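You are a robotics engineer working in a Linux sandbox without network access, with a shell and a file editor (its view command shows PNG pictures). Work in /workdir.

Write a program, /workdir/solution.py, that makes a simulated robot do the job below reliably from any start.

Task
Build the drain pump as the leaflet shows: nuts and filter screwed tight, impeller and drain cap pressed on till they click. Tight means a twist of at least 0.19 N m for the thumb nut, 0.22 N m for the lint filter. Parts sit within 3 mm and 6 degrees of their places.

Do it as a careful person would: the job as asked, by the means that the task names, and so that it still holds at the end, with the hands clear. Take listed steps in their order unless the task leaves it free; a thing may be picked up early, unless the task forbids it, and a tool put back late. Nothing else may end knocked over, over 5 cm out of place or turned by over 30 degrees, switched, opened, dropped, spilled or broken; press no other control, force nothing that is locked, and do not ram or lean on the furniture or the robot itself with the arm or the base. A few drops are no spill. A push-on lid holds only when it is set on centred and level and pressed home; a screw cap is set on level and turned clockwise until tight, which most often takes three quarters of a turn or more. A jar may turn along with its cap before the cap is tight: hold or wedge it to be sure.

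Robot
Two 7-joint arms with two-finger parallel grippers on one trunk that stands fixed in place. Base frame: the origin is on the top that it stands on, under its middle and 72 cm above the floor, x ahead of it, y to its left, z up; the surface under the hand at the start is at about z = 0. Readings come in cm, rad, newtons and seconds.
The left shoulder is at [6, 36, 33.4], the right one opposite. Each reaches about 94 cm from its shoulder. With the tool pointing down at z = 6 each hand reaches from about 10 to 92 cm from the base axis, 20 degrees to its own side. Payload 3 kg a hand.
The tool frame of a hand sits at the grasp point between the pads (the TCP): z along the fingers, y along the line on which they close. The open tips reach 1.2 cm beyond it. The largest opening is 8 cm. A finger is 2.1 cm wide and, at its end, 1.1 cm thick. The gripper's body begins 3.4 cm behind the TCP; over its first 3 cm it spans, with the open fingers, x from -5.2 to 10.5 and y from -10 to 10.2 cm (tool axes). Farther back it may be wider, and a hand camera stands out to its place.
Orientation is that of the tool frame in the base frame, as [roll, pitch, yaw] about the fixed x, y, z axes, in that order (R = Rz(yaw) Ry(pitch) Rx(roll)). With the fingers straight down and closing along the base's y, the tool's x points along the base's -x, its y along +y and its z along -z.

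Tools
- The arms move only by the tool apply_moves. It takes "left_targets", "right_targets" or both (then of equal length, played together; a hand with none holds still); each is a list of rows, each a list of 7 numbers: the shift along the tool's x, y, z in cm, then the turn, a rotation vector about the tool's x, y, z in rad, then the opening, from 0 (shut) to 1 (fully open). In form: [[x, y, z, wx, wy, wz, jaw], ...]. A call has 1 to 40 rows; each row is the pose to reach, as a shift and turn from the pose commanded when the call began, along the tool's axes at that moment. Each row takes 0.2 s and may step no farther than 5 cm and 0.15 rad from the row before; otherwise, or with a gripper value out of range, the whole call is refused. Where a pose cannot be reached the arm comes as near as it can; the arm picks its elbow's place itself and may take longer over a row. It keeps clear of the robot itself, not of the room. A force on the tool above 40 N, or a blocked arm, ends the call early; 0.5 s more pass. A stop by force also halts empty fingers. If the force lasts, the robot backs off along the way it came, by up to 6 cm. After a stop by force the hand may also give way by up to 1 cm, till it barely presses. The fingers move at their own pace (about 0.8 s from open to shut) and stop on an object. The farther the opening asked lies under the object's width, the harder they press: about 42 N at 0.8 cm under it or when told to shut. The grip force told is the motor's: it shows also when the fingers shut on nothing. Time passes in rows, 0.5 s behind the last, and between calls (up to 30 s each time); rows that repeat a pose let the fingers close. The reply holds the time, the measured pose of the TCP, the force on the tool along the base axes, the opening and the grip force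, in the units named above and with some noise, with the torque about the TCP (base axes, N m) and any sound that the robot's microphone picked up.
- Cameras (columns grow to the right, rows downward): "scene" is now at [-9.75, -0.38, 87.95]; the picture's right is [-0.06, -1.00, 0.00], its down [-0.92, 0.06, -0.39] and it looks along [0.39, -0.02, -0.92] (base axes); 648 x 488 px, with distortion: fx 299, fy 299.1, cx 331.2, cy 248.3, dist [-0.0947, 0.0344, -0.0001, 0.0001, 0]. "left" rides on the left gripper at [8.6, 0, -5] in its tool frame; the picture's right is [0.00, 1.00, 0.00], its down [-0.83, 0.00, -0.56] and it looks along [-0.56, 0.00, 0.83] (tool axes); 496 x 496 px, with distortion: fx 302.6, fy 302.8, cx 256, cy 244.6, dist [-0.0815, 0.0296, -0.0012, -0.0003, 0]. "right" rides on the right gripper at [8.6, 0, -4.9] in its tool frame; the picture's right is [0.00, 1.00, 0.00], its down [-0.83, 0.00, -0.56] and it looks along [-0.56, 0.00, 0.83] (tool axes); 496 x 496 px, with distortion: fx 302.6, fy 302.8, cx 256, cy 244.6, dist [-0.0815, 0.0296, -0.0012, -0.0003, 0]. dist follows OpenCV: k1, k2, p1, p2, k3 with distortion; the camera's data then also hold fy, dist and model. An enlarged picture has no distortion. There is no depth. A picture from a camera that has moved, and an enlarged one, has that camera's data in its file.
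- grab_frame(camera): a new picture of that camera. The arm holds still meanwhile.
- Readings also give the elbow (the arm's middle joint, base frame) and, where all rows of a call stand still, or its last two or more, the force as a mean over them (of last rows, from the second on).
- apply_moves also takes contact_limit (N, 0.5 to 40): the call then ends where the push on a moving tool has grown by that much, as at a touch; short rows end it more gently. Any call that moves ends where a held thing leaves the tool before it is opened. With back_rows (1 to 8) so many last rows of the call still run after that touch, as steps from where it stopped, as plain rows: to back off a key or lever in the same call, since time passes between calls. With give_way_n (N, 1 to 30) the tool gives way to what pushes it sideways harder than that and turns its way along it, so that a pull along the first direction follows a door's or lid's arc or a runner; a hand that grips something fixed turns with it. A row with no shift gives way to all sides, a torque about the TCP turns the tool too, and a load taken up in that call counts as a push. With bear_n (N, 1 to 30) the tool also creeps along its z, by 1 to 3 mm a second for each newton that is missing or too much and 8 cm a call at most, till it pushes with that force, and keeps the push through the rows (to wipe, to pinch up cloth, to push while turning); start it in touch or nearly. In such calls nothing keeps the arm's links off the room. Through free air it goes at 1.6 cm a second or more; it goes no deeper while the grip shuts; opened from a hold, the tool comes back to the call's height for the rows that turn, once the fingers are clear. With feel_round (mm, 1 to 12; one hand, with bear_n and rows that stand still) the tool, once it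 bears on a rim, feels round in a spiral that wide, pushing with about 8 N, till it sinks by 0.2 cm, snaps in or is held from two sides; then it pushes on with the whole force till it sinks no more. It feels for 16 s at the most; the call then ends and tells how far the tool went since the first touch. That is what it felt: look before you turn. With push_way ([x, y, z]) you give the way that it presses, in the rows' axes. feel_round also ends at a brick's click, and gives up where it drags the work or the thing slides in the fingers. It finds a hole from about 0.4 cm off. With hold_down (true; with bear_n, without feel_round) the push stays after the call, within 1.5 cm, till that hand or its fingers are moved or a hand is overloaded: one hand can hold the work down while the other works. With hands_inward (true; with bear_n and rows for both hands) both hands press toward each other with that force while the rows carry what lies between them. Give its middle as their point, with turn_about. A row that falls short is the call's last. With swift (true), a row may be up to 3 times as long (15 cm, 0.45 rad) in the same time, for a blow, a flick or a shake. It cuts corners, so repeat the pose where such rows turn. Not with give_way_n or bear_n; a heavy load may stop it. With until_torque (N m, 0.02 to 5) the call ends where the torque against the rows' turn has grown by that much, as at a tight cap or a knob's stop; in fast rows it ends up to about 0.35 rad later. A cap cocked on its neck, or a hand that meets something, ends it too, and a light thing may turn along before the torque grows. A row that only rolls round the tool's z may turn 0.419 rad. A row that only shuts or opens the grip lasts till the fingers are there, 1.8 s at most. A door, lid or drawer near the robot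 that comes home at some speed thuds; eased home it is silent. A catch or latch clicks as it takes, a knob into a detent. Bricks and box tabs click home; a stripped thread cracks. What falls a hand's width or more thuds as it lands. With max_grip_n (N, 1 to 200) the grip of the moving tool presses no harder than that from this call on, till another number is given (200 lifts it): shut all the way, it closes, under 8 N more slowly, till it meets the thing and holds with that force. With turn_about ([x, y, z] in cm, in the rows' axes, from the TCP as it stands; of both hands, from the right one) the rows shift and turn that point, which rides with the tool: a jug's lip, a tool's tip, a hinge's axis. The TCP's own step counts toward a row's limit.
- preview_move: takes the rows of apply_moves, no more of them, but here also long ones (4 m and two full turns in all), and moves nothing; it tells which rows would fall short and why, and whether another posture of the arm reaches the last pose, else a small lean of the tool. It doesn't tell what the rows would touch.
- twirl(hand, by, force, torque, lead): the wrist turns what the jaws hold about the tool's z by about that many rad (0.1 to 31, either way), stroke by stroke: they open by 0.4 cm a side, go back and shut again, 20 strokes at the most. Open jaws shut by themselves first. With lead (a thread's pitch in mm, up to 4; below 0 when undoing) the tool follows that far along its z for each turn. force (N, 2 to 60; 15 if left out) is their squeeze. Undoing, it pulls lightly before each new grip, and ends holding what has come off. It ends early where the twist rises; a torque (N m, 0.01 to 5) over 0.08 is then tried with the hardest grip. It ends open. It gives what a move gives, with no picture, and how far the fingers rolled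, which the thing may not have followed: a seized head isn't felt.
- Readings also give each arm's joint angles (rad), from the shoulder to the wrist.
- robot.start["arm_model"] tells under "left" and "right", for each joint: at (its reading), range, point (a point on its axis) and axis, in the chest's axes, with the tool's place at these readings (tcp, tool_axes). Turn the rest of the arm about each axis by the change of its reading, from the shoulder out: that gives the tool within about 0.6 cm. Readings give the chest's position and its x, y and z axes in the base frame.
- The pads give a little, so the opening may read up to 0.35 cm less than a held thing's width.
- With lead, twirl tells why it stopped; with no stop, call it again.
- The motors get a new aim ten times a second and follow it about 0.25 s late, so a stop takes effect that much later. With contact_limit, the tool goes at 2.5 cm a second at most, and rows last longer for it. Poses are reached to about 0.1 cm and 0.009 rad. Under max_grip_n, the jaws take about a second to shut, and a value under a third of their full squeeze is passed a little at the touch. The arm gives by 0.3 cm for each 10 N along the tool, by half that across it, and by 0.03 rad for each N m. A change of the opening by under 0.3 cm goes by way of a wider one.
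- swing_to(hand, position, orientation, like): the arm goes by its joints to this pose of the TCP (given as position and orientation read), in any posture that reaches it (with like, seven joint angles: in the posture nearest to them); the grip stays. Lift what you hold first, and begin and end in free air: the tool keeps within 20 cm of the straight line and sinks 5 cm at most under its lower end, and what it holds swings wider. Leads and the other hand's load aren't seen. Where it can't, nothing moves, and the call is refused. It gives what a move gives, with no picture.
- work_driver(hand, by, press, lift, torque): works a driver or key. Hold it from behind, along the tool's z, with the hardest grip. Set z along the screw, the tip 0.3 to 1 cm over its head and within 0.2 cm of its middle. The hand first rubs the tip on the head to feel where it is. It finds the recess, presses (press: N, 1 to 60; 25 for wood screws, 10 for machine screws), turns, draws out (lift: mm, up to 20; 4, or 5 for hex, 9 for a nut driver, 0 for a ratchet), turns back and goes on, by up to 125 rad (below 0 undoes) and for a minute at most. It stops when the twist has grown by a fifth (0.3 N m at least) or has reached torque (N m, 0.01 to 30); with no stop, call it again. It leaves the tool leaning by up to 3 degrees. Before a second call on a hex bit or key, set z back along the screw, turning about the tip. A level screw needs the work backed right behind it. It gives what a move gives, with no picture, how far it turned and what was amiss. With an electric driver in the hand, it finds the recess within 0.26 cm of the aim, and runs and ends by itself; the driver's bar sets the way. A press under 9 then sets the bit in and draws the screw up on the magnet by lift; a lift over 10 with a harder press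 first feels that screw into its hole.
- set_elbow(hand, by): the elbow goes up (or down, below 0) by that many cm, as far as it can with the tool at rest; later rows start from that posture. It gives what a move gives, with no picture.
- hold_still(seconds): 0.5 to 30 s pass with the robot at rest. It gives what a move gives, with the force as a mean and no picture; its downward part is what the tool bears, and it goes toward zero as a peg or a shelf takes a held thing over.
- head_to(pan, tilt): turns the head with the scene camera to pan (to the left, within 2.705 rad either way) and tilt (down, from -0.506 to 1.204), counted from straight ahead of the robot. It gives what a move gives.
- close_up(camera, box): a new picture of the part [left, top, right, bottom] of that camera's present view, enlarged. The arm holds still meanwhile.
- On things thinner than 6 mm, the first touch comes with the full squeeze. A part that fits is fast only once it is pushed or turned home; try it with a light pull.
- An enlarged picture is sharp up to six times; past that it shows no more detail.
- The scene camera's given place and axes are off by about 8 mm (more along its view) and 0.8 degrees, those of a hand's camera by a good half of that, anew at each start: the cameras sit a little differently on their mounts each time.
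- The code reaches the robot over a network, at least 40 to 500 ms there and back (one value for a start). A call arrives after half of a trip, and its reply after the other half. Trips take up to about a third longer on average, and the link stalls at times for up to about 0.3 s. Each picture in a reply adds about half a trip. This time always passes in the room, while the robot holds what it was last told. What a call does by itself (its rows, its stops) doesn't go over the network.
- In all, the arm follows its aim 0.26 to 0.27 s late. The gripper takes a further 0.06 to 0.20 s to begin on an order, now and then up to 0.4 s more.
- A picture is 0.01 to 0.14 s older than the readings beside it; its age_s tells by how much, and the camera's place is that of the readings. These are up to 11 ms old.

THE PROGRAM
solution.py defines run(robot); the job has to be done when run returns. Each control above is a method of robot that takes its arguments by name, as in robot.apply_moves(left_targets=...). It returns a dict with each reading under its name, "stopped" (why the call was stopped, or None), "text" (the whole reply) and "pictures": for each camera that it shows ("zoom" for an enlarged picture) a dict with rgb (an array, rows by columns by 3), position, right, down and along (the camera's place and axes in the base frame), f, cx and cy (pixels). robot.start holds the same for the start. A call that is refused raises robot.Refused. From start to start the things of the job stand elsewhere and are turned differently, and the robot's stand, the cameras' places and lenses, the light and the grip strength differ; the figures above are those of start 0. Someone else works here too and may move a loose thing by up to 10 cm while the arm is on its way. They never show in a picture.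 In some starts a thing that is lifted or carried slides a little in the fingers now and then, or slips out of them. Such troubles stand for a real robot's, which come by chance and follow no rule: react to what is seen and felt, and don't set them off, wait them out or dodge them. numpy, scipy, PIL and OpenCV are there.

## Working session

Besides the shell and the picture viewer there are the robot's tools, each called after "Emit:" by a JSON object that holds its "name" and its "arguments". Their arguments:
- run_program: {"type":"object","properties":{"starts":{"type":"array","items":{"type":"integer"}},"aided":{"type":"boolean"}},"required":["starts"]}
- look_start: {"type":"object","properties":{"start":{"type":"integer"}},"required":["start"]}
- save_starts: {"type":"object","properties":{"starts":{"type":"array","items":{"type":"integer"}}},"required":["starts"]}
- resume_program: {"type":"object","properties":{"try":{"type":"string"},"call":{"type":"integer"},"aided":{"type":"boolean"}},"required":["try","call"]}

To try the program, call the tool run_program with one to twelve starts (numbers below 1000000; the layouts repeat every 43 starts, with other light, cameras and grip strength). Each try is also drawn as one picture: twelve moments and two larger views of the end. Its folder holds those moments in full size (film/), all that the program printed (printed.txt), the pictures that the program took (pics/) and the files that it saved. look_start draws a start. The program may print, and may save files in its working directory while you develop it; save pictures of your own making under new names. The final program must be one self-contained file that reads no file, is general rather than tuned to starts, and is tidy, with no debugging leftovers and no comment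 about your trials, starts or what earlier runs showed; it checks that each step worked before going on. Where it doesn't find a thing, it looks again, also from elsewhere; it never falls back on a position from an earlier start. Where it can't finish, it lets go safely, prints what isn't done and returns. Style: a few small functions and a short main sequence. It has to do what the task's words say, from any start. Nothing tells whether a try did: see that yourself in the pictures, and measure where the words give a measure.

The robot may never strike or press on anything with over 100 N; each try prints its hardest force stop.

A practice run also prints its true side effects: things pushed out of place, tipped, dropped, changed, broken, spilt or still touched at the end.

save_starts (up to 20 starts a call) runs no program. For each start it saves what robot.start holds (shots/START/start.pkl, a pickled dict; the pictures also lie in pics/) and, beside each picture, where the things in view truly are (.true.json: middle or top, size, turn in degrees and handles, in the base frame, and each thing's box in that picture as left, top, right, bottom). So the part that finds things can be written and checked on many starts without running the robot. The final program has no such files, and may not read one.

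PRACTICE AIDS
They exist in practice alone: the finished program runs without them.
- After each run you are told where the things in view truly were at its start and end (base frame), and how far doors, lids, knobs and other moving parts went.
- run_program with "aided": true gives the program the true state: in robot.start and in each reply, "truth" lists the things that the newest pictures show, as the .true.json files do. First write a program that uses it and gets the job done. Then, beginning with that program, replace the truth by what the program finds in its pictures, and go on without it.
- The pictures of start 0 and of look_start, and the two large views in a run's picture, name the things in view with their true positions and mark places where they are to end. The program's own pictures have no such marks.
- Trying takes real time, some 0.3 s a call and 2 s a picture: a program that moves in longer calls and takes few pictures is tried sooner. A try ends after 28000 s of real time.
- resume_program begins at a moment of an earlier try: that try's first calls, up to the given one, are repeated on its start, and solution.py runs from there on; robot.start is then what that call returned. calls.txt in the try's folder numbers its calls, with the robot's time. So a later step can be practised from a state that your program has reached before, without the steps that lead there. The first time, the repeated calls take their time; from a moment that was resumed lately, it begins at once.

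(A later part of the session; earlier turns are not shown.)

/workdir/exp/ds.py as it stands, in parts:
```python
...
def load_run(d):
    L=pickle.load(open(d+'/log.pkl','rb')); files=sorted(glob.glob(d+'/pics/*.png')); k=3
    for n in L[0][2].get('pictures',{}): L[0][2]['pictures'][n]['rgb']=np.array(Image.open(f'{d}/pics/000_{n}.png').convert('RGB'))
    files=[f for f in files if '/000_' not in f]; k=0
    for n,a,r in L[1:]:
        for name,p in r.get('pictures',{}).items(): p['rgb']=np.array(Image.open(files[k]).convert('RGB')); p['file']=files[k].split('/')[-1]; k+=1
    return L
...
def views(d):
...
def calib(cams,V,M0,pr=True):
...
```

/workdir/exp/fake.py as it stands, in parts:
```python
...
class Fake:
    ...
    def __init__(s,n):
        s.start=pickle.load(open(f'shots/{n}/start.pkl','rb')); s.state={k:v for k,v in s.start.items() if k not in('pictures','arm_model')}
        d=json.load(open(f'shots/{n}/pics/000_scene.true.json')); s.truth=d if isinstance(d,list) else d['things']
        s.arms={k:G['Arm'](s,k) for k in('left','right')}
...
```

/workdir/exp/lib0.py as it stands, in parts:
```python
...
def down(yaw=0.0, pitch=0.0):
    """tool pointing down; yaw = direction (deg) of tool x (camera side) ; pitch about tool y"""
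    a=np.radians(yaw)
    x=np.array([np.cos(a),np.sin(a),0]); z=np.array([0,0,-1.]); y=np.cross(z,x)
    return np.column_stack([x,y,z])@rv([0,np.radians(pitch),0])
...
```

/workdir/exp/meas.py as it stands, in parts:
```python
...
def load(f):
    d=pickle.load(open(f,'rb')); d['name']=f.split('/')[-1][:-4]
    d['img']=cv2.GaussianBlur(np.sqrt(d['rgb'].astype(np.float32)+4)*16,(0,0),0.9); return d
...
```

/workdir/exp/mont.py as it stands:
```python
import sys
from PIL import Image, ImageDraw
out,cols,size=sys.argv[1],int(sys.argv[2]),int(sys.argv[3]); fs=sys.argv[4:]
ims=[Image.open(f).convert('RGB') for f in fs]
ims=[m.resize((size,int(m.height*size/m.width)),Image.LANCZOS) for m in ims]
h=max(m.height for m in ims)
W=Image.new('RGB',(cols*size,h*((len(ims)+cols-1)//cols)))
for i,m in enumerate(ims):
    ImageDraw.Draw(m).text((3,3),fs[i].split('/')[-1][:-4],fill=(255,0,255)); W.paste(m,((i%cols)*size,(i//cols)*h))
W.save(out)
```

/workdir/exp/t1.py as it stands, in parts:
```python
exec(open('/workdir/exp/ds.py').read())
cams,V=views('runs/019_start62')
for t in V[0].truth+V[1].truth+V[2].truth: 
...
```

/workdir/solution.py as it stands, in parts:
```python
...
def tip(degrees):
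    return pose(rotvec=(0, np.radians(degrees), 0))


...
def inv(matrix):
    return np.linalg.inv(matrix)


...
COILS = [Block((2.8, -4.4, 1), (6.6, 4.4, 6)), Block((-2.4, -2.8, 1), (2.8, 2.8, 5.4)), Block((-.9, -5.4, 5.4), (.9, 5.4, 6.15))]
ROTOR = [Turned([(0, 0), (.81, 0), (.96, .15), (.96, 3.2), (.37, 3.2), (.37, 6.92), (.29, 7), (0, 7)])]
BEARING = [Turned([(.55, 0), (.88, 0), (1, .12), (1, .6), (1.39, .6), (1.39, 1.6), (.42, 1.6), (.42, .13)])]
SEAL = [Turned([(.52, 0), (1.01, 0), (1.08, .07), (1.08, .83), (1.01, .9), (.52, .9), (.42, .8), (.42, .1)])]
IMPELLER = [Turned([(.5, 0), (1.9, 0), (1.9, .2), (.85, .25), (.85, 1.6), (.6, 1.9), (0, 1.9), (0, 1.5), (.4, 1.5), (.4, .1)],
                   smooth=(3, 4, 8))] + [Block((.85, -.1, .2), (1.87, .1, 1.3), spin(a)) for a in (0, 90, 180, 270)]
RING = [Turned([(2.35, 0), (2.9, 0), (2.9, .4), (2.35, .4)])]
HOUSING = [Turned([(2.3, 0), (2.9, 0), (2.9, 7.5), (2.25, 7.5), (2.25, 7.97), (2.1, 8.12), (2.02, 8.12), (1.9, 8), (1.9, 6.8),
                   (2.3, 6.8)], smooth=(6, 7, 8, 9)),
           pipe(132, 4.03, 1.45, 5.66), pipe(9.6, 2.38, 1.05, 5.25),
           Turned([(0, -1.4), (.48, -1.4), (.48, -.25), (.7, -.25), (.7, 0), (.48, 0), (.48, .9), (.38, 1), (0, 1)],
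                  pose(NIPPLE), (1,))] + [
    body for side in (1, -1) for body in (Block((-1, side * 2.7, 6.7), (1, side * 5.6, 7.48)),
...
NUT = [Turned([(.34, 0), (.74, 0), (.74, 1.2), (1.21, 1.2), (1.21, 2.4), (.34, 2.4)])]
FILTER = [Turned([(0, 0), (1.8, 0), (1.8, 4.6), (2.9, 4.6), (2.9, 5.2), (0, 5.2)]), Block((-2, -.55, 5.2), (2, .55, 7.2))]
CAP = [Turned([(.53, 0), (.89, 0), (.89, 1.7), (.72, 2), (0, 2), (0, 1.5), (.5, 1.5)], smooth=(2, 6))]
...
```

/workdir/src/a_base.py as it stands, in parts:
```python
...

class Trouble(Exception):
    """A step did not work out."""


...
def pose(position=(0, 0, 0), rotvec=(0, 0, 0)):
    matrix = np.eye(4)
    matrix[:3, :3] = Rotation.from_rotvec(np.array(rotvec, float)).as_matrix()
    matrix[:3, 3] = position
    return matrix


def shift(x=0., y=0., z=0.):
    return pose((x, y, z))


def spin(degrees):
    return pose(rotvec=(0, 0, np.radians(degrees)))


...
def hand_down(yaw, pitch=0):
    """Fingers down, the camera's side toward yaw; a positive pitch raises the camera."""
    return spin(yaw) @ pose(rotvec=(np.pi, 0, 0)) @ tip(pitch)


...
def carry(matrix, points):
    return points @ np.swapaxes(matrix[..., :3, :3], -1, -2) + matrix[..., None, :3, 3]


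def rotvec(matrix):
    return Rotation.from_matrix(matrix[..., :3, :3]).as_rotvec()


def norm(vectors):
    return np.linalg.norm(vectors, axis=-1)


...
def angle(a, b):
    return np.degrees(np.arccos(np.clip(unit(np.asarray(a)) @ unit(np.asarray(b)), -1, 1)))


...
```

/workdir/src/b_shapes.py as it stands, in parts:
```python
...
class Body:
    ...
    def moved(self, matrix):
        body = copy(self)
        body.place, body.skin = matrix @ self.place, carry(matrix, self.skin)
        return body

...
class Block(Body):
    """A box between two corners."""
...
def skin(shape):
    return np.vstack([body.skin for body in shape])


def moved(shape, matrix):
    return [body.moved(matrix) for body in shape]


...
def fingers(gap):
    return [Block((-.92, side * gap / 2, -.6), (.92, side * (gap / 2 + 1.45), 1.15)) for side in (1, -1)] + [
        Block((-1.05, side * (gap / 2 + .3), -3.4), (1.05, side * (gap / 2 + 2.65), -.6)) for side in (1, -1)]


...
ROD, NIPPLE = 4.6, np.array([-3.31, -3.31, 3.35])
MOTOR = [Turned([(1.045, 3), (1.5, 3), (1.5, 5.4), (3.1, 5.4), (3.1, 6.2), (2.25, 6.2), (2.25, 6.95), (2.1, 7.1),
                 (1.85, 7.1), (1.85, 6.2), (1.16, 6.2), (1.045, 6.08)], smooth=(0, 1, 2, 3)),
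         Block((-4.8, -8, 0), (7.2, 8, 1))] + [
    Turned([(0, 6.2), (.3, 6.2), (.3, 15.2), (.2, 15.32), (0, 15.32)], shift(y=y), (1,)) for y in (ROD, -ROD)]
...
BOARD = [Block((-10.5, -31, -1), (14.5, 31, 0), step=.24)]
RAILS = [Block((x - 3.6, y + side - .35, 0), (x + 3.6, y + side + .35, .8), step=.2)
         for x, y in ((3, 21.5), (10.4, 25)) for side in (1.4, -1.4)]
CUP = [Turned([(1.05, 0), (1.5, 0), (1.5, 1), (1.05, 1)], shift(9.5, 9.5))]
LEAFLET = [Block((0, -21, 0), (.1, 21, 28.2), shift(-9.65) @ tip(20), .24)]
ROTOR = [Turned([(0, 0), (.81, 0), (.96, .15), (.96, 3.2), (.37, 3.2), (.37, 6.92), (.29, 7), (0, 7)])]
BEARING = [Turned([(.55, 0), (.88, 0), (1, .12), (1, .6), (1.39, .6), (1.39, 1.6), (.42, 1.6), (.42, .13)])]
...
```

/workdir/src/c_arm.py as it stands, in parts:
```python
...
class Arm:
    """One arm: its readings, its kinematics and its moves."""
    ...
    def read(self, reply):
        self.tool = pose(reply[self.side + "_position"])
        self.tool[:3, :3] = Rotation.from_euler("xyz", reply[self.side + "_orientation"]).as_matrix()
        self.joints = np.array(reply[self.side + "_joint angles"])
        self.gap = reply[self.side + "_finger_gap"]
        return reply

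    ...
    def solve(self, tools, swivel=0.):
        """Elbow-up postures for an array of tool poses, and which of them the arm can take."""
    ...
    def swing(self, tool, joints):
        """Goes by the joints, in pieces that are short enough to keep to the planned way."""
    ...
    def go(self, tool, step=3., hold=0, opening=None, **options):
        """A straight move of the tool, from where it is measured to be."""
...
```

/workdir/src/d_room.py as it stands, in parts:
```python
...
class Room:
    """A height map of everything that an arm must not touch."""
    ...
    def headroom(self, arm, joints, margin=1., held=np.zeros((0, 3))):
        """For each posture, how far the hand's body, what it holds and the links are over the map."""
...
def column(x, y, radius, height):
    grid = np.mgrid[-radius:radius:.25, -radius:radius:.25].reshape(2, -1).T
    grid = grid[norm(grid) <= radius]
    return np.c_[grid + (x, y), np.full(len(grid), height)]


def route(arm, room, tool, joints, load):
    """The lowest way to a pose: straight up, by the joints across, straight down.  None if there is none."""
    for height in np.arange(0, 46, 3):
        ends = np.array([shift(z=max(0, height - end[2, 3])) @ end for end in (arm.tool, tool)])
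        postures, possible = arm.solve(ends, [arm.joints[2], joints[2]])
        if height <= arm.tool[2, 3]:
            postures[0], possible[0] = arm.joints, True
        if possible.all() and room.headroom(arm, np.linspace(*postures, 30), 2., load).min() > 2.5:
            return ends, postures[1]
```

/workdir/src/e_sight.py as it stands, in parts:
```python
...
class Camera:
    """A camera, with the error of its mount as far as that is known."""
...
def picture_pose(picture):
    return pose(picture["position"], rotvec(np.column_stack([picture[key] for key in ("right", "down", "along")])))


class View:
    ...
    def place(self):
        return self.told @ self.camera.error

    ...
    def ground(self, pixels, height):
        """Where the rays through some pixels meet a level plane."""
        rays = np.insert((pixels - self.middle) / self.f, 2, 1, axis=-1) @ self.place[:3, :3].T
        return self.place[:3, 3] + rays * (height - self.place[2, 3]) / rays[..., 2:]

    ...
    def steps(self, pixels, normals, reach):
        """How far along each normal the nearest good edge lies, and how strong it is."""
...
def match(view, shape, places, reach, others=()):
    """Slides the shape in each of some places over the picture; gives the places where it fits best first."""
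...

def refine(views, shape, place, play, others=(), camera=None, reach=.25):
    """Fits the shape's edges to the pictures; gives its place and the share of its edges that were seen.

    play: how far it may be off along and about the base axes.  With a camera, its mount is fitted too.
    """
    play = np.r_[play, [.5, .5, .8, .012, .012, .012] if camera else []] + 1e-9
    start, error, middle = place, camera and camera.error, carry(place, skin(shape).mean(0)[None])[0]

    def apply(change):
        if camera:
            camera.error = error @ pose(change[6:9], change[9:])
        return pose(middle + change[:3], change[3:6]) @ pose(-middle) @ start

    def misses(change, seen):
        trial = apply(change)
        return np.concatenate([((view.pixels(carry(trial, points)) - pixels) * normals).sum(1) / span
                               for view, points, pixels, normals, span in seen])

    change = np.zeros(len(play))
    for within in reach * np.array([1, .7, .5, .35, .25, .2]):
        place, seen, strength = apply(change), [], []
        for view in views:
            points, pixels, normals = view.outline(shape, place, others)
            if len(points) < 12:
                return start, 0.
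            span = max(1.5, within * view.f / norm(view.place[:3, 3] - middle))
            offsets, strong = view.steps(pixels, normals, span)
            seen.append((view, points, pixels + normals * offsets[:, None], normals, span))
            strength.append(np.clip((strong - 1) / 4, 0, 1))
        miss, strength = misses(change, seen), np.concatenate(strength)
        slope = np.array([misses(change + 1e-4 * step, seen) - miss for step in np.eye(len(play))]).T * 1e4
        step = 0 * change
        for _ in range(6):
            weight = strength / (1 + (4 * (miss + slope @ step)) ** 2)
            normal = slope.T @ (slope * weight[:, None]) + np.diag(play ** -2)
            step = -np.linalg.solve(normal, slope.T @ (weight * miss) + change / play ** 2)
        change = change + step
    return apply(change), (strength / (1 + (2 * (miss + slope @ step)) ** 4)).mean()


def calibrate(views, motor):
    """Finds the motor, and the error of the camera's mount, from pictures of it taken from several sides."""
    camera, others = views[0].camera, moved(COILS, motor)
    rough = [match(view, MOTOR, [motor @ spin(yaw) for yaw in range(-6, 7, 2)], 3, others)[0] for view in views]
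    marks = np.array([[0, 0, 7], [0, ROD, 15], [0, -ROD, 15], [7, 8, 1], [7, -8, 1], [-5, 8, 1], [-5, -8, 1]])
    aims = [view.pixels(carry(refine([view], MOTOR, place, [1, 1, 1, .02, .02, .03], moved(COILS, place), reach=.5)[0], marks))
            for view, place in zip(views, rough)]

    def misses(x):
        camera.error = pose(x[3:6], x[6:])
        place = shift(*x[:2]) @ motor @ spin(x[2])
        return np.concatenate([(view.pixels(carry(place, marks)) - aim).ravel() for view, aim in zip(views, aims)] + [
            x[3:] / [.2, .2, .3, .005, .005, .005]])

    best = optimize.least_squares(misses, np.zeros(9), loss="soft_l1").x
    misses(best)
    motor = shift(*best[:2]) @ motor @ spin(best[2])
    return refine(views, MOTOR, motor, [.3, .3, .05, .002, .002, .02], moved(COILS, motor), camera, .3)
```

View /workdir/pics/m.png

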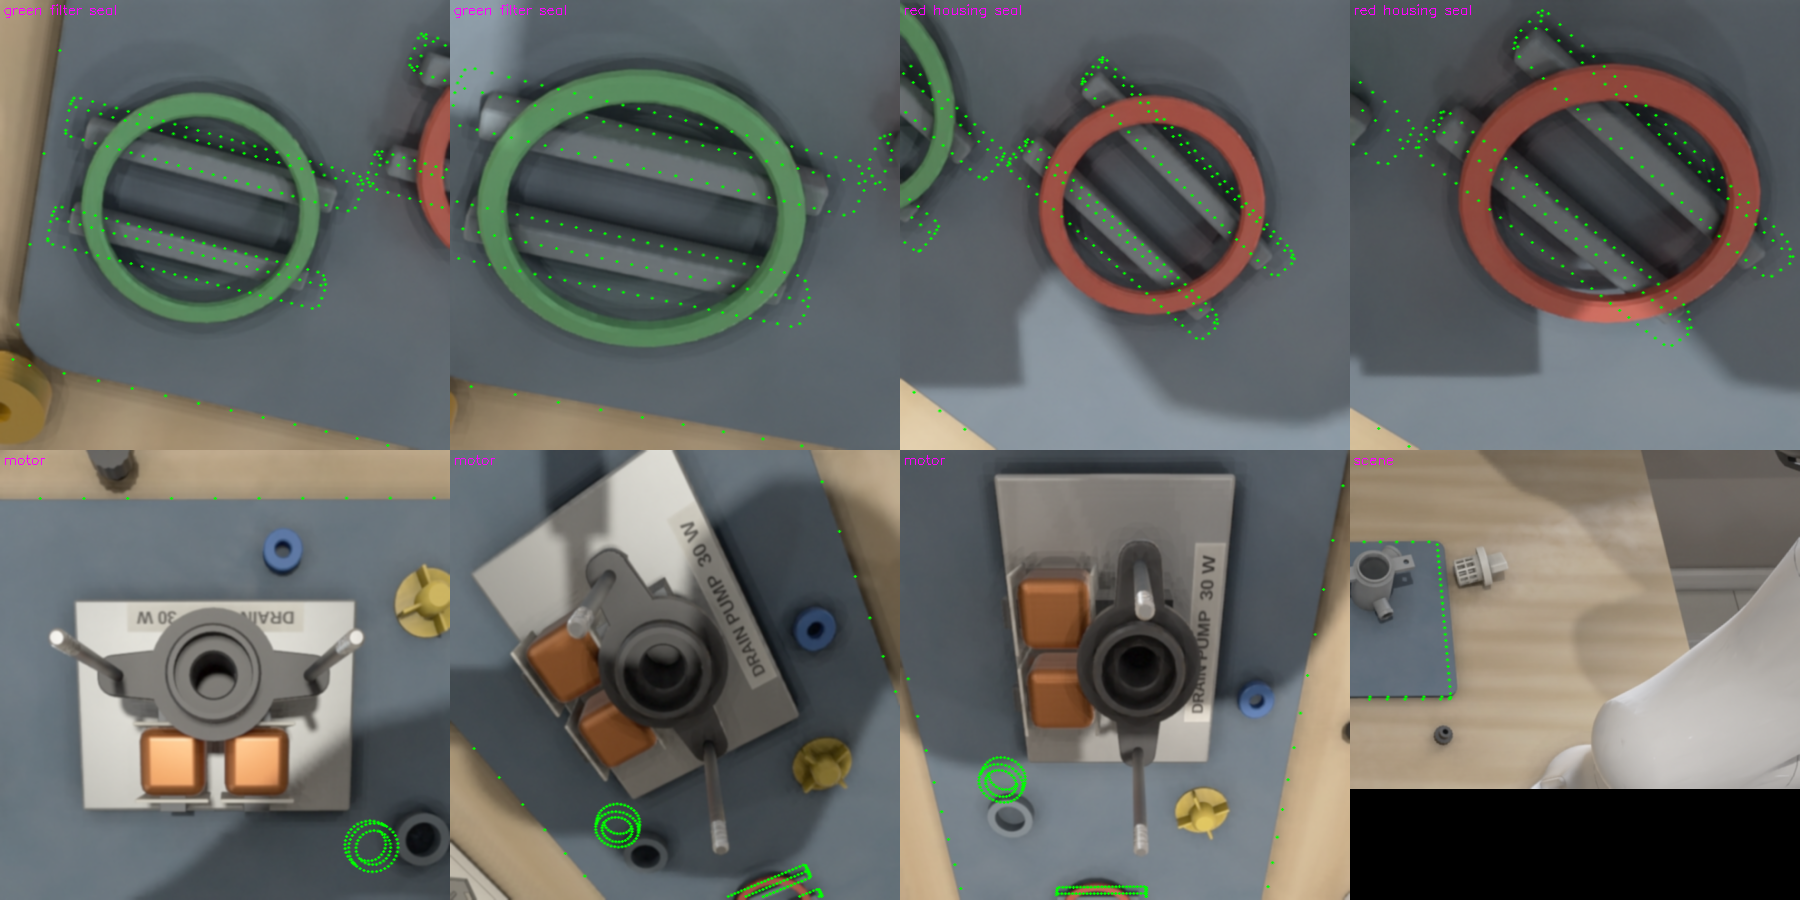

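```bash
cd /workdir && python3 - <<'E'
s=open('src/b_shapes.py').read()
s=s.replace('''Block((x - 3.6, y + side - .35, 0), (x + 3.6, y + side + .35, .8), step=.2)
         for x, y in ((3, 21.5), (10.4, 25)) for side in (1.4, -1.4)]''','''Block((x - 3.25, y + side - .3, 0), (x + 3.25, y + side + .3, .8), step=.2)
         for x, y in ((3, 21.5), (10.4, 25)) for side in (1.1, -1.1)]''')
s=s.replace("shift(9.5, 9.5))]","shift(9, 12.3))]")
open('src/b_shapes.py','w').write(s)
E
cat > exp/t2.py <<'E'
exec(open('/workdir/exp/ds.py').read())
cams,V=views('runs/019_start62')
Ms=calib(cams,V,shift(30.5,12,1),False); M=Ms['left']
W=[v for v in V if v.name=='motor']
P,s=refine(W,CUP,M,[1,1,.3,0,0,0],reach=.8); print((inv(M)@P)[:3,3]+[9,12.3,0],s)
# cup position in all starts (un-zoomed scene pictures, rectified onto the board)
ims=[]
for n in range(20):
    st=pickle.load(open(f'shots/{n}/start.pkl','rb')); p=st['pictures']['scene']
    d=json.load(open(f'shots/{n}/pics/000_scene.true.json')); T=d if isinstance(d,list) else d['things']
    r=[t for t in T if 'red' in t['name']]
    if not r: print(n,'no red'); continue
    c=np.array(r[0]['centre'])-[3,21.5,1]
    g=np.stack(np.meshgrid(np.arange(34,-34,-.2),np.arange(18,-14,-.2)),-1)[...,::-1]; P=np.dstack([g+c[:2],np.full(g.shape[:2],1.5)])
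    l=carry(inv(picture_pose(p)),P.reshape(-1,3)); x=l[:,:2]/l[:,2:]; r2=(x*x).sum(1,keepdims=True); u=x*(1+p['dist'][0]*r2+p['dist'][1]*r2**2)*p['f']+[p['cx'],p['cy']]
    im=cv2.remap(p['rgb'],u.reshape(g.shape).astype(np.float32),None,cv2.INTER_CUBIC); cv2.putText(im,str(n),(3,14),0,.5,(255,0,255)); ims.append(im)
while len(ims)%4: ims.append(ims[0]*0)
cv2.imwrite('pics/m.png',np.vstack([np.hstack(ims[i:i+4]) for i in range(0,len(ims),4)])[...,::-1])
E
python3 exp/t2.py
```

```text
[ 9.  12.3  0. ] 0.0
```

View /workdir/pics/m.png

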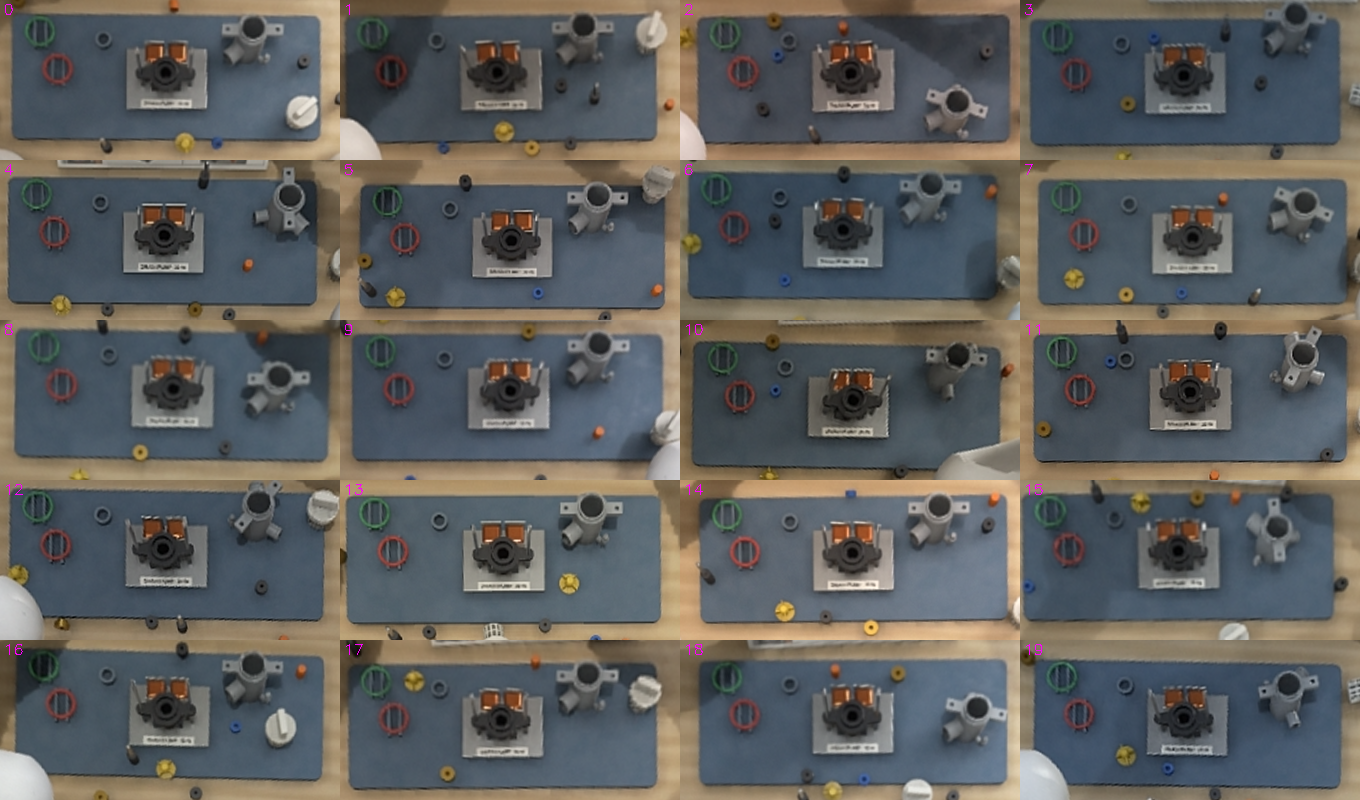

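```bash
cd /workdir && python3 - <<'E'
s=open('src/e_sight.py').read()
s=s.replace('''            if len(points) < 12:
                return start, 0.
            span = max(1.5, within * view.f / norm(view.place[:3, 3] - middle))
            offsets, strong = view.steps(pixels, normals, span)
            seen.append((view, points, pixels + normals * offsets[:, None], normals, span))
            strength.append(np.clip((strong - 1) / 4, 0, 1))
''','''            span = max(1.5, within * view.f / norm(view.place[:3, 3] - middle))
            if len(points) > 12:
                offsets, strong = view.steps(pixels, normals, span)
                seen.append((view, points, pixels + normals * offsets[:, None], normals, span))
                strength.append(np.clip((strong - 1) / 4, 0, 1))
        if not seen:
            return start, 0.
''')
s=s.replace('''def refine(views, shape, place, play, others=(), camera=None, reach=.25):
    """Fits the shape's edges to the pictures; gives its place and the share of its edges that were seen.

    play: how far it may be off along and about the base axes.  With a camera, its mount is fitted too.
    """
    play = np.r_[play, [.5, .5, .8, .012, .012, .012] if camera else []] + 1e-9
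    start, error, middle = place, camera and camera.error, carry(place, skin(shape).mean(0)[None])[0]
''','''def refine(views, shape, place, play, others=(), reach=.25, camera=None, axes=np.eye(4)):
    """Fits the shape's edges to the pictures; gives its place and the share of its edges that were seen.

    play: how far it may be off along and about the axes.  With a camera, its mount is fitted too.
    """
    play = np.r_[play, [.5, .5, .8, .012, .012, .012] if camera else []] + 1e-9
    start, error, middle = place, camera and camera.error, carry(place, skin(shape).mean(0)[None])[0]
    frame = pose(middle, rotvec(axes))
''')
s=s.replace("return pose(middle + change[:3], change[3:6]) @ pose(-middle) @ start","return frame @ pose(change[:3], change[3:6]) @ inv(frame) @ start")
s=s.replace("moved(COILS, motor), camera, .3)","moved(COILS, motor), .3, camera)")
open('src/e_sight.py','w').write(s)

s=open('src/d_room.py').read()
s=s[:s.index('def route(')]+'''def route(arm, room, tool, joints, load):
    """The lowest way to a pose: straight up, by the joints across, straight down.  None if there is none."""
    heights = np.arange(0, 46, 3)
    ends = np.array([shift(z=max(0, height - end[2, 3])) @ end for height in heights for end in (arm.tool, tool)])
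    postures, possible = arm.solve(ends, np.tile([arm.joints[2], joints[2]], len(heights)))
    here = 2 * np.flatnonzero(heights <= arm.tool[2, 3])
    postures[here], possible[here] = arm.joints, True
    for margin, air in (2., 2.5), (1., .7):
        for up, over in np.arange(len(ends)).reshape(-1, 2):
            if possible[up] and possible[over]:
                if room.headroom(arm, np.linspace(postures[up], postures[over], 30), margin, load).min() > air:
                    return ends[up], ends[over], postures[over]
'''
open('src/d_room.py','w').write(s)
E
cat > exp/t3.py <<'E'
exec(open('/workdir/exp/ds.py').read())
cams,V=views('runs/019_start62')
Ms=calib(cams,V,shift(30.5,12,1),False); M=Ms['left']
W=[v for v in V if v.name=='motor']
P,s=refine(W,CUP,M,[1,1,.3,0,0,0],reach=.8); print((inv(M)@P)[:3,3]+[9,12.3,0],s)
SH={'nut':NUT,'green':RING,'red':RING,'bearing':BEARING,'filter':FILTER,'pump housing':HOUSING,'cap':CAP,'shaft':SEAL,'rotor':ROTOR,'impeller':IMPELLER}
truth={}
for v in V:
    for t in v.truth: truth[(t['name'],round(t['centre'][1]))]=t
def middle(shape): s=skin(shape); return np.array([0,0,(s[:,2].min()+s[:,2].max())/2])
def resting(shape,spot,floor,tilts,period):
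    out=[]
    for tilt in tilts:
        for az in range(0,360,20) if tilt%180 else [0]:
            for turn in range(0,period,15 if tilt%180==0 else 45):
                P=spin(az)@tip(tilt)@spin(turn); c=carry(P,middle(shape)[None])[0]
                out.append(shift(spot[0]-c[0],spot[1]-c[1],floor-carry(P,skin(shape))[:,2].min())@P)
    return out
groups={}
for v in V:
    if v.name in('scene','motor','mast'): continue
    c=v.ground(v.size/2,1.5); t=min([t for t in truth.values() if t['name']==v.name],key=lambda t:norm(c[:2]-t['centre'][:2]))
    groups.setdefault((v.name,t['centre'][1]),(t,[]))[1].append(v)
items=[]
for (name,_),(t,W) in groups.items():
    sh=next(SH[k] for k in SH if k in name); per={id(IMPELLER):90,id(FILTER):180,id(HOUSING):360}.get(id(sh),1)
    floor=max(t['foot_top_z'][0],0); spot=np.array(t['centre'])+[.8,-.6,0]; t0=time.time()
    print(name,t['centre'],t['tilt'],t['yaw'])
    for tilts in([0],[180],[20,45],[70,90,110]):
        t0=time.time(); H=resting(sh,spot,floor,tilts,per); best=match(W[0],sh,H,2.5)[:3]; t1=time.time()
        res=[]
        for P in best:
            P,s=refine(W[:1],sh,P,[.5,.5,.05,.15,.15,.2*(per>1)],reach=.3)
            P,s=refine(W,sh,P,[.5,.5,.3,.15,.15,.2*(per>1)],reach=.3); res.append((s,P))
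        s,P=max(res,key=lambda r:r[0]); print('   ',tilts,len(H),'s %.2f'%s,carry(P,middle(sh)[None])[0],'tilt %.1f'%angle(P[:3,2],[0,0,1]),'t %.1f %.1f'%(t1-t0,time.time()-t1))
E
python3 exp/t3.py
```

```text
[ 9.12 12.46  0.01] 0.48620823109601147
thumb nut [14.5, -16.5, 1.2] 180 13.0
    [0] 1 s 0.45 [ 14.42 -16.37   1.13] tilt 2.5 t 0.0 0.1
    [180] 1 s 0.70 [ 14.41 -16.38   1.17] tilt 179.1 t 0.0 0.1
    [20, 45] 36 s 0.36 [ 13.91 -16.54   1.45] tilt 18.5 t 0.5 0.2
    [70, 90, 110] 54 s 0.39 [ 14.52 -16.34   1.08] tilt 78.8 t 0.8 0.1
green filter seal [40.9, 37.0, 2.0] 0 -90.0
    [0] 1 s 0.61 [40.76 37.07  1.9 ] tilt 2.7 t 0.0 0.1
    [180] 1 s 0.62 [40.76 37.08  1.9 ] tilt 177.3 t 0.0 0.1
    [20, 45] 36 s 0.47 [40.79 36.88  2.56] tilt 11.2 t 0.6 0.2
    [70, 90, 110] 54 s 0.76 [44.6  35.16  4.72] tilt 83.1 t 0.8 0.1
brass bearing [45.1, 44.2, 1.0] 12 104.0
    [0] 1 s 0.86 [44.93 44.29  0.95] tilt 11.0 t 0.0 0.0
    [180] 1 s 0.27 [44.92 44.45  1.21] tilt 176.7 t 0.0 0.1
    [20, 45] 36 s 0.86 [44.93 44.28  0.96] tilt 11.0 t 0.5 0.2
    [70, 90, 110] 54 s 0.42 [44.91 44.56  1.31] tilt 63.7 t 0.8 0.2
lint filter [39.3, -23.6, 2.8] 75 175.0
    [0] 12 s 0.22 [ 39.03 -24.09   3.48] tilt 1.0 t 0.2 0.2
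    [180] 12 s 0.19 [ 39.15 -25.01   3.57] tilt 177.2 t 0.2 0.2
    [20, 45] 144 s 0.22 [ 39.48 -24.53   3.69] tilt 45.6 t 2.4 0.2
    [70, 90, 110] 216 s 0.66 [ 39.35 -23.42   2.79] tilt 74.2 t 3.6 0.2
pump housing [35.8, -7.4, 5.1] 0 103.0
    [0] 24 s 0.70 [36.05 -7.33  5.1 ] tilt 0.2 t 0.6 0.5
    [180] 24 s 0.24 [36.06 -7.38  5.11] tilt 179.5 t 0.7 0.4
    [20, 45] 288 s 0.16 [36.2  -9.04  5.64] tilt 22.0 t 7.5 0.5
    [70, 90, 110] 432 s 0.23 [38.11 -6.54  6.84] tilt 113.2 t 10.7 0.4
drain cap [16.1, -0.6, 1.0] 180 134.0
    [0] 1 s 0.63 [15.97 -0.45  1.07] tilt 3.6 t 0.0 0.0
    [180] 1 s 0.82 [16.05 -0.51  1.05] tilt 177.7 t 0.0 0.0
    [20, 45] 36 s 0.70 [15.78 -0.34  1.18] tilt 23.4 t 0.5 0.1
    [70, 90, 110] 54 s 0.61 [16.2  -0.64  1.15] tilt 65.4 t 0.7 0.1
thumb nut [17.9, 6.3, 1.2] 0 -45.0
    [0] 1 s 0.78 [17.95  6.35  1.27] tilt 0.5 t 0.0 0.0
    [180] 1 s 0.31 [17.86  6.32  1.24] tilt 176.6 t 0.0 0.0
    [20, 45] 36 s 0.53 [17.3   6.88  1.36] tilt 40.5 t 0.4 0.1
    [70, 90, 110] 54 s 0.27 [18.07  6.27  1.51] tilt 105.8 t 0.7 0.1
shaft seal [23.0, 15.8, 1.5] 0 103.0
    [0] 1 s 0.80 [23.09 15.82  1.73] tilt 1.5 t 0.0 0.0
    [180] 1 s 0.80 [23.09 15.81  1.74] tilt 178.6 t 0.0 0.0
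    [20, 45] 36 s 0.67 [22.99 15.9   1.74] tilt 22.2 t 0.5 0.1
    [70, 90, 110] 54 s 0.44 [23.15 15.77  2.13] tilt 69.6 t 0.7 0.1
magnet rotor [15.3, 18.3, 3.5] 0 161.0
    [0] 1 s 0.73 [15.37 18.34  3.61] tilt 0.1 t 0.0 0.0
    [180] 1 s 0.33 [16.32 17.95  3.66] tilt 176.1 t 0.0 0.0
    [20, 45] 36 s 0.53 [15.36 18.36  3.59] tilt 9.3 t 0.5 0.1
    [70, 90, 110] 54 s 0.21 [16.28 19.37  1.13] tilt 75.0 t 0.7 0.1
impeller [25.7, 24.3, 2.0] 0 113.0
    [0] 6 s 0.78 [25.73 24.37  2.04] tilt 0.3 t 0.1 0.1
    [180] 6 s 0.37 [25.81 24.15  1.87] tilt 169.6 t 0.1 0.1
    [20, 45] 72 s 0.55 [25.77 24.35  2.32] tilt 6.3 t 1.0 0.1
    [70, 90, 110] 108 s 0.39 [26.13 24.54  2.9 ] tilt 108.1 t 1.6 0.1
red housing seal [33.5, 33.5, 2.0] 0 -90.0
    [0] 1 s 0.65 [33.48 33.58  1.95] tilt 0.7 t 0.0 0.0
    [180] 1 s 0.66 [33.49 33.58  1.95] tilt 179.3 t 0.0 0.0
    [20, 45] 36 s 0.42 [33.56 33.39  2.59] tilt 10.5 t 0.5 0.1
    [70, 90, 110] 54 s 0.27 [34.32 31.96  4.6 ] tilt 69.6 t 0.7 0.3
```

```bash
cd /workdir
sed -i 's/shift(9, 12.3))\]/shift(9.1, 12.45))]/' src/b_shapes.py
sed -i 's/^SEAL = .*/SEAL = [Turned([(.52, 0), (1.03, 0), (1.1, .07), (1.1, .83), (1.03, .9), (.52, .9), (.42, .8), (.42, .1)])]/' src/b_shapes.py
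cat > src/f_parts.py <<'E'


# ---------------------------------------------------------------- the parts

@dataclass(eq=False)
class Part:
    name: str
    shape: list
    colour: tuple
    girth: tuple              # from which height to which it is widest, and how wide
    hold: np.ndarray          # the tool's pose on it when it goes in
    width: float              # the fingers' gap then
    seat: np.ndarray          # its place on the motor
    mouth: float              # how far over its seat it first meets the pump
    drop: float               # how far over its seat the rods make the hand let go of it
    yaws: tuple               # the headings over the motor at which the hand has room
    period: int = 1           # the turn about its axis after which it is the same
    place: np.ndarray = None
    mounted: bool = False

    def __post_init__(self):
        self.skin = skin(self.shape)
        self.middle = np.array([0, 0, self.skin[:, 2].max() / 2])
        self.radius = norm(self.skin - self.middle).max()

    def centre(self, place=None):
        return carry(self.place if place is None else place, self.middle[None])[0]

    @property
    def tilt(self):
        return angle(self.place[:3, 2], UP)


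def pinch(height, yaw=0, pitch=0, across=0.):
    """The tool's pose with its fingertips at a height on the part's axis."""
    return shift(z=height) @ hand_down(yaw, pitch) @ shift(-across, 0, -1.15)


def parts_in_order():
    between, around = (78, 102, 258, 282), tuple(range(0, 360, 15))
    return [
        Part("rotor", ROTOR, (45, 45, 48), (.2, 3.2, 1.92), pinch(6.1), .74, shift(z=2.4), 4.7, 1.45, between),
        Part("bearing", BEARING, (165, 120, 45), (.6, 1.6, 2.8), pinch(.85, 0, -10, .3), 2.8, shift(z=5.6), 3.8, 3., between),
        Part("shaft seal", SEAL, (50, 90, 175), (0, .9, 2.2), pinch(.3, 0, -10, .3), 2.2, shift(z=7.2), 2.2, 1.9, between),
        Part("impeller", IMPELLER, (200, 165, 50), (0, .5, 3.8), pinch(.7, 45), 2.1, shift(z=8.1), 1.3, 1.1, between, 90),
        Part("red seal", RING, (190, 55, 45), (0, .4, 5.8), pinch(-.1, 0, -10, .3), 5.8, shift(z=6.2), 3.8, 3.3, between),
        Part("housing", HOUSING, (135, 135, 135), (4, 7.5, 5.8), pinch(6.2, 90), 5.8, shift(z=6.6), 2., 0, (90, 270), 360),
        Part("left nut", NUT, (50, 50, 52), (1.2, 2.4, 2.45), pinch(1.35), 2.45, shift(0, ROD, 14.1), 1.22, 0, around),
        Part("right nut", NUT, (50, 50, 52), (1.2, 2.4, 2.45), pinch(1.35), 2.45, shift(0, -ROD, 14.1), 1.22, 0, around),
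        Part("green seal", RING, (70, 150, 75), (0, .4, 5.8), pinch(-.1), 5.8, shift(z=14.1), .62, 0, between),
        Part("filter", FILTER, (215, 210, 200), (3.7, 4.7, 5.8), pinch(5.9), 1.14, shift(z=11.03), 3.7, 0, around, 180),
        Part("drain cap", CAP, (225, 100, 35), (0, 1.7, 1.8), pinch(.9, 0, 35, -.3), 1.8, shift(z=6.6) @ pose(NIPPLE), 1, 0,
             (20, 25, 30))]
E
cat > src/g_cell.py <<'E'


# ---------------------------------------------------------------- the workplace

class Cell:
    """The robot, and what is known of the things around it.  One arm works while the other is parked."""

    def __init__(self, robot):
        self.robot, self.parts = robot, parts_in_order()
        self.arms = [Arm(robot, "left"), Arm(robot, "right")]
        self.cameras = {arm: Camera(robot, arm.side, arm) for arm in self.arms}
        self.scene = Camera(robot, "scene")
        self.motor = self.board = self.leaflet = self.arm = self.held = self.in_hand = None

    def pump(self):
        """The shape of what is built so far, in the motor's frame."""
        return MOTOR + [body for part in self.parts if part.mounted for body in moved(part.shape, part.seat)]

    def room(self, arm, without=None, pump=True):
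        clouds = [carry(self.board, skin(BOARD + RAILS + CUP)), carry(self.leaflet, skin(LEAFLET + WALL)), column(0, 0, 4.5, 99),
                  column(6, 36 * arm.outward, 8.5, 42), column(6, -36 * arm.outward, 8.5, 99), column(12, -74 * arm.outward, 12, 99)]
        if pump:
            clouds.append(carry(self.motor, skin(self.pump() + COILS)))
        for part in self.parts:
            if part.place is not None and not part.mounted and part not in (without, self.held):
                clouds += [carry(shift(x, y) @ part.place, part.skin) for x in (-.2, .2) for y in (-.2, .2)]
        return Room(clouds)

    def load(self, gap):
        """The fingers and what they hold, as points in the tool frame."""
        return np.vstack([skin(fingers(gap))] + ([carry(self.in_hand, self.held.skin[::5])] if self.held else []))

    def check(self, reply):
        """Raises trouble if a move was cut short or the held part has slipped out."""
        if self.held and (self.arm.gap < self.arm.opening + .15 or "left the tool" in (reply["stopped"] or "")):
            part, self.held = self.held, None
            part.place = None
            raise Trouble(f"the {part.name} slipped out of the fingers")
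        if reply["stopped"]:
            raise Trouble(reply["stopped"])

    def move(self, tool, **options):
        self.check(self.arm.go(tool, **options))

    def travel(self, arm, tools, costs=0., room=None):
        """Takes the hand to the handiest of some poses that it has room for, and tells which."""
        if arm is not self.arm:
            self.park()
            self.arm = arm
        room, load, tools = room or self.room(arm), self.load(max(arm.gap, arm.opening)), np.array(tools)
        joints, fit = postures(arm, room, tools, load)
        costs = costs + fit + .15 * norm(joints - arm.joints)
        for detour in None, ready(arm):
            if detour is not None:
                self.follow(route(arm, room, detour, arm.solve(detour[None])[0][0], load), detour)
            for index in np.argsort(costs)[:min(8, np.isfinite(costs).sum())]:
                if way := route(arm, room, tools[index], joints[index], load):
                    self.follow(way, tools[index])
                    return index
        raise Trouble(f"the {arm.side} arm finds no way there")

    def follow(self, way, tool):
        if not way:
            raise Trouble(f"the {self.arm.side} arm is hemmed in")
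        up, over, joints = way
        if up[2, 3] > self.arm.tool[2, 3] + .1:
            self.move(up)
        if abs(joints - self.arm.joints).max() > .3:
            self.check(self.arm.swing(over, joints))
        elif over[2, 3] > tool[2, 3] + .1:
            self.move(over)
        self.move(tool, hold=1)

    def park(self):
        if self.arm:
            self.travel(self.arm, [parked(self.arm)])
        self.arm = None


def ready(arm):
    return shift(44, 36 * arm.outward, 38) @ hand_down(180)


def parked(arm):
    return shift(10, 76 * arm.outward, 38) @ hand_down(180 + 85 * arm.outward)


def postures(arm, room, tools, load):
    """Joint angles for some tool poses, and how tight each is; endless where the arm has no room or reach."""
    joints, tightness = np.zeros((len(tools), 7)), np.full(len(tools), np.inf)
    for swivel in 0, .6, -.6:
        todo = np.flatnonzero(np.isinf(tightness))
        if len(todo):
            joints[todo], possible = arm.solve(tools[todo], swivel)
            todo = todo[possible]
            for margin, cost in (.25, 3), (.5, 1), (1., .4), (2., 0):
                if len(todo):
                    todo = todo[room.headroom(arm, joints[todo], margin, load) > .04]
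                    tightness[todo] = cost + abs(swivel)
    return joints, tightness
E
python3 - <<'E'
s=open('/workdir/src/b_shapes.py').read()
s=s.replace('ROTOR = [','WALL = [Block((4, -60, 98), (25, 60, 99), step=1.5)]\nROTOR = [')
open('/workdir/src/b_shapes.py','w').write(s)
s=open('/workdir/src/a_base.py').read()
s=s.replace('''

class Trouble''','''
UP = np.array([0., 0., 1.])


class Trouble''')
open('/workdir/src/a_base.py','w').write(s)
E
python3 - <<'E'
import pickle,json
for n in range(20):
    st=pickle.load(open(f'/workdir/shots/{n}/start.pkl','rb'))
    d=json.load(open(f'/workdir/shots/{n}/pics/000_scene.true.json')); T=d if isinstance(d,list) else d['things']
    L=[t for t in T if 'leaflet' in t['name']]; r=[t for t in T if 'red' in t['name']][0]
    print(n,st['left_position'],st['right_position'],L[0]['centre'][:2],L[0]['yaw'],'motor',round(r['centre'][0]-3,1),round(r['centre'][1]-21.5,1), 'head',st['head pan, tilt'])
E
```

```text
0 [55.5, 7.42, 36.8] [47.16, -35.96, 37.02] [56.1, -6.4] -93.0 motor 25.5 2.0 head [-0.061, 1.166]
1 [47.36, 29.66, 30.38] [48.81, -19.7, 29.78] [60.7, 2.1] -90.0 motor 30.5 12.0 head [0.072, 1.115]
2 [45.78, 50.51, 37.64] [48.49, 1.53, 35.28] [60.3, 1.1] -92.0 motor 30.5 7.0 head [0.11, 1.103]
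3 [59.49, 23.04, 27.85] [54.57, -35.57, 32.08] [58.2, -11.7] -90.0 motor 30.5 2.0 head [-0.26, 1.148]
4 [57.41, 22.99, 36.67] [50.36, -30.44, 33.08] [56.9, -2.9] -90.0 motor 30.5 -3.0 head [-0.003, 1.141]
5 [47.66, 22.73, 36.49] [52.25, -15.09, 29.32] [61.3, -1.9] -90.0 motor 30.5 2.0 head [0.012, 1.122]
6 [51.9, 27.07, 35.26] [62.6, -17.83, 27.92] [59.3, 0.6] -89.0 motor 30.5 -3.0 head [-0.098, 1.134]
7 [55.35, 8.25, 33.7] [58.09, -30.77, 26.64] [55.7, -0.2] -93.0 motor 25.5 -3.0 head [-0.115, 1.11]
8 [58.15, 17.66, 31.74] [52.07, -19.34, 28.3] [60.3, -4.8] -90.0 motor 30.5 -3.0 head [-0.222, 1.112]
9 [61.93, 27.24, 31.74] [59.69, -31.95, 31.8] [57.5, -8.0] -90.0 motor 30.5 -8.0 head [-0.389, 1.201]
10 [55.82, -4.28, 32.99] [57.31, -36.01, 32.94] [59.3, -24.5] -88.0 motor 30.5 -18.0 head [-0.298, 1.107]
11 [58.12, 35.78, 29.94] [52.58, -21.01, 31.19] [60.7, -0.9] -86.0 motor 30.5 2.0 head [0.059, 1.091]
12 [48.81, 48.68, 35.72] [59.68, -2.57, 28.11] [60.4, 6.3] -93.0 motor 30.5 12.0 head [0.204, 1.108]
13 [66.29, 15.87, 29.48] [45.66, -32.42, 36.63] [60.8, -7.2] -90.0 motor 30.5 2.0 head [0.005, 1.096]
14 [52.74, 23.01, 30.24] [58.71, -27.91, 27.2] [61.3, -4.4] -90.0 motor 30.5 2.0 head [-0.049, 1.127]
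15 [63.73, 28.21, 37.51] [54.61, -16.89, 27.51] [57.8, 1.0] -94.0 motor 30.5 2.0 head [0.077, 1.134]
16 [51.71, 35.42, 26.65] [65.57, -24.07, 26.81] [60.3, 20.1] -92.0 motor 30.5 12.0 head [0.19, 1.126]
17 [46.51, 28.07, 34.76] [54.75, -17.27, 28.76] [59.3, -4.4] -88.0 motor 30.5 2.0 head [-0.084, 1.073]
18 [53.3, 17.12, 32.68] [51.4, -27.52, 33.37] [58.1, 2.4] -87.0 motor 30.5 2.0 head [0.14, 1.145]
19 [52.4, 45.89, 36.65] [60.37, -13.9, 27.99] [61.6, 17.0] -90.0 motor 30.5 12.0 head [0.204, 1.145]
```

```bash
cd /workdir && python3 exp/mont.py pics/m.png 3 640 runs/019_start62/pics/006_scene.png runs/019_start62/pics/007_zoom.png runs/019_start62/pics/008_zoom.png runs/019_start62/pics/009_zoom.png shots/10/pics/000_scene.png shots/4/pics/000_scene.png; cat runs/019_start62/printed.txt | head -20
```

```text
swing stopped (right hand): the force on the tool passed its limit at 40 N (the readings are from after the stop); the commanded pose is now the measured one
swing stopped (right hand): the force on the tool passed its limit at 40 N (the readings are from after the stop); the commanded pose is now the measured one
left out []
calls 137 clock 133.0 real 148 cpu 6
```

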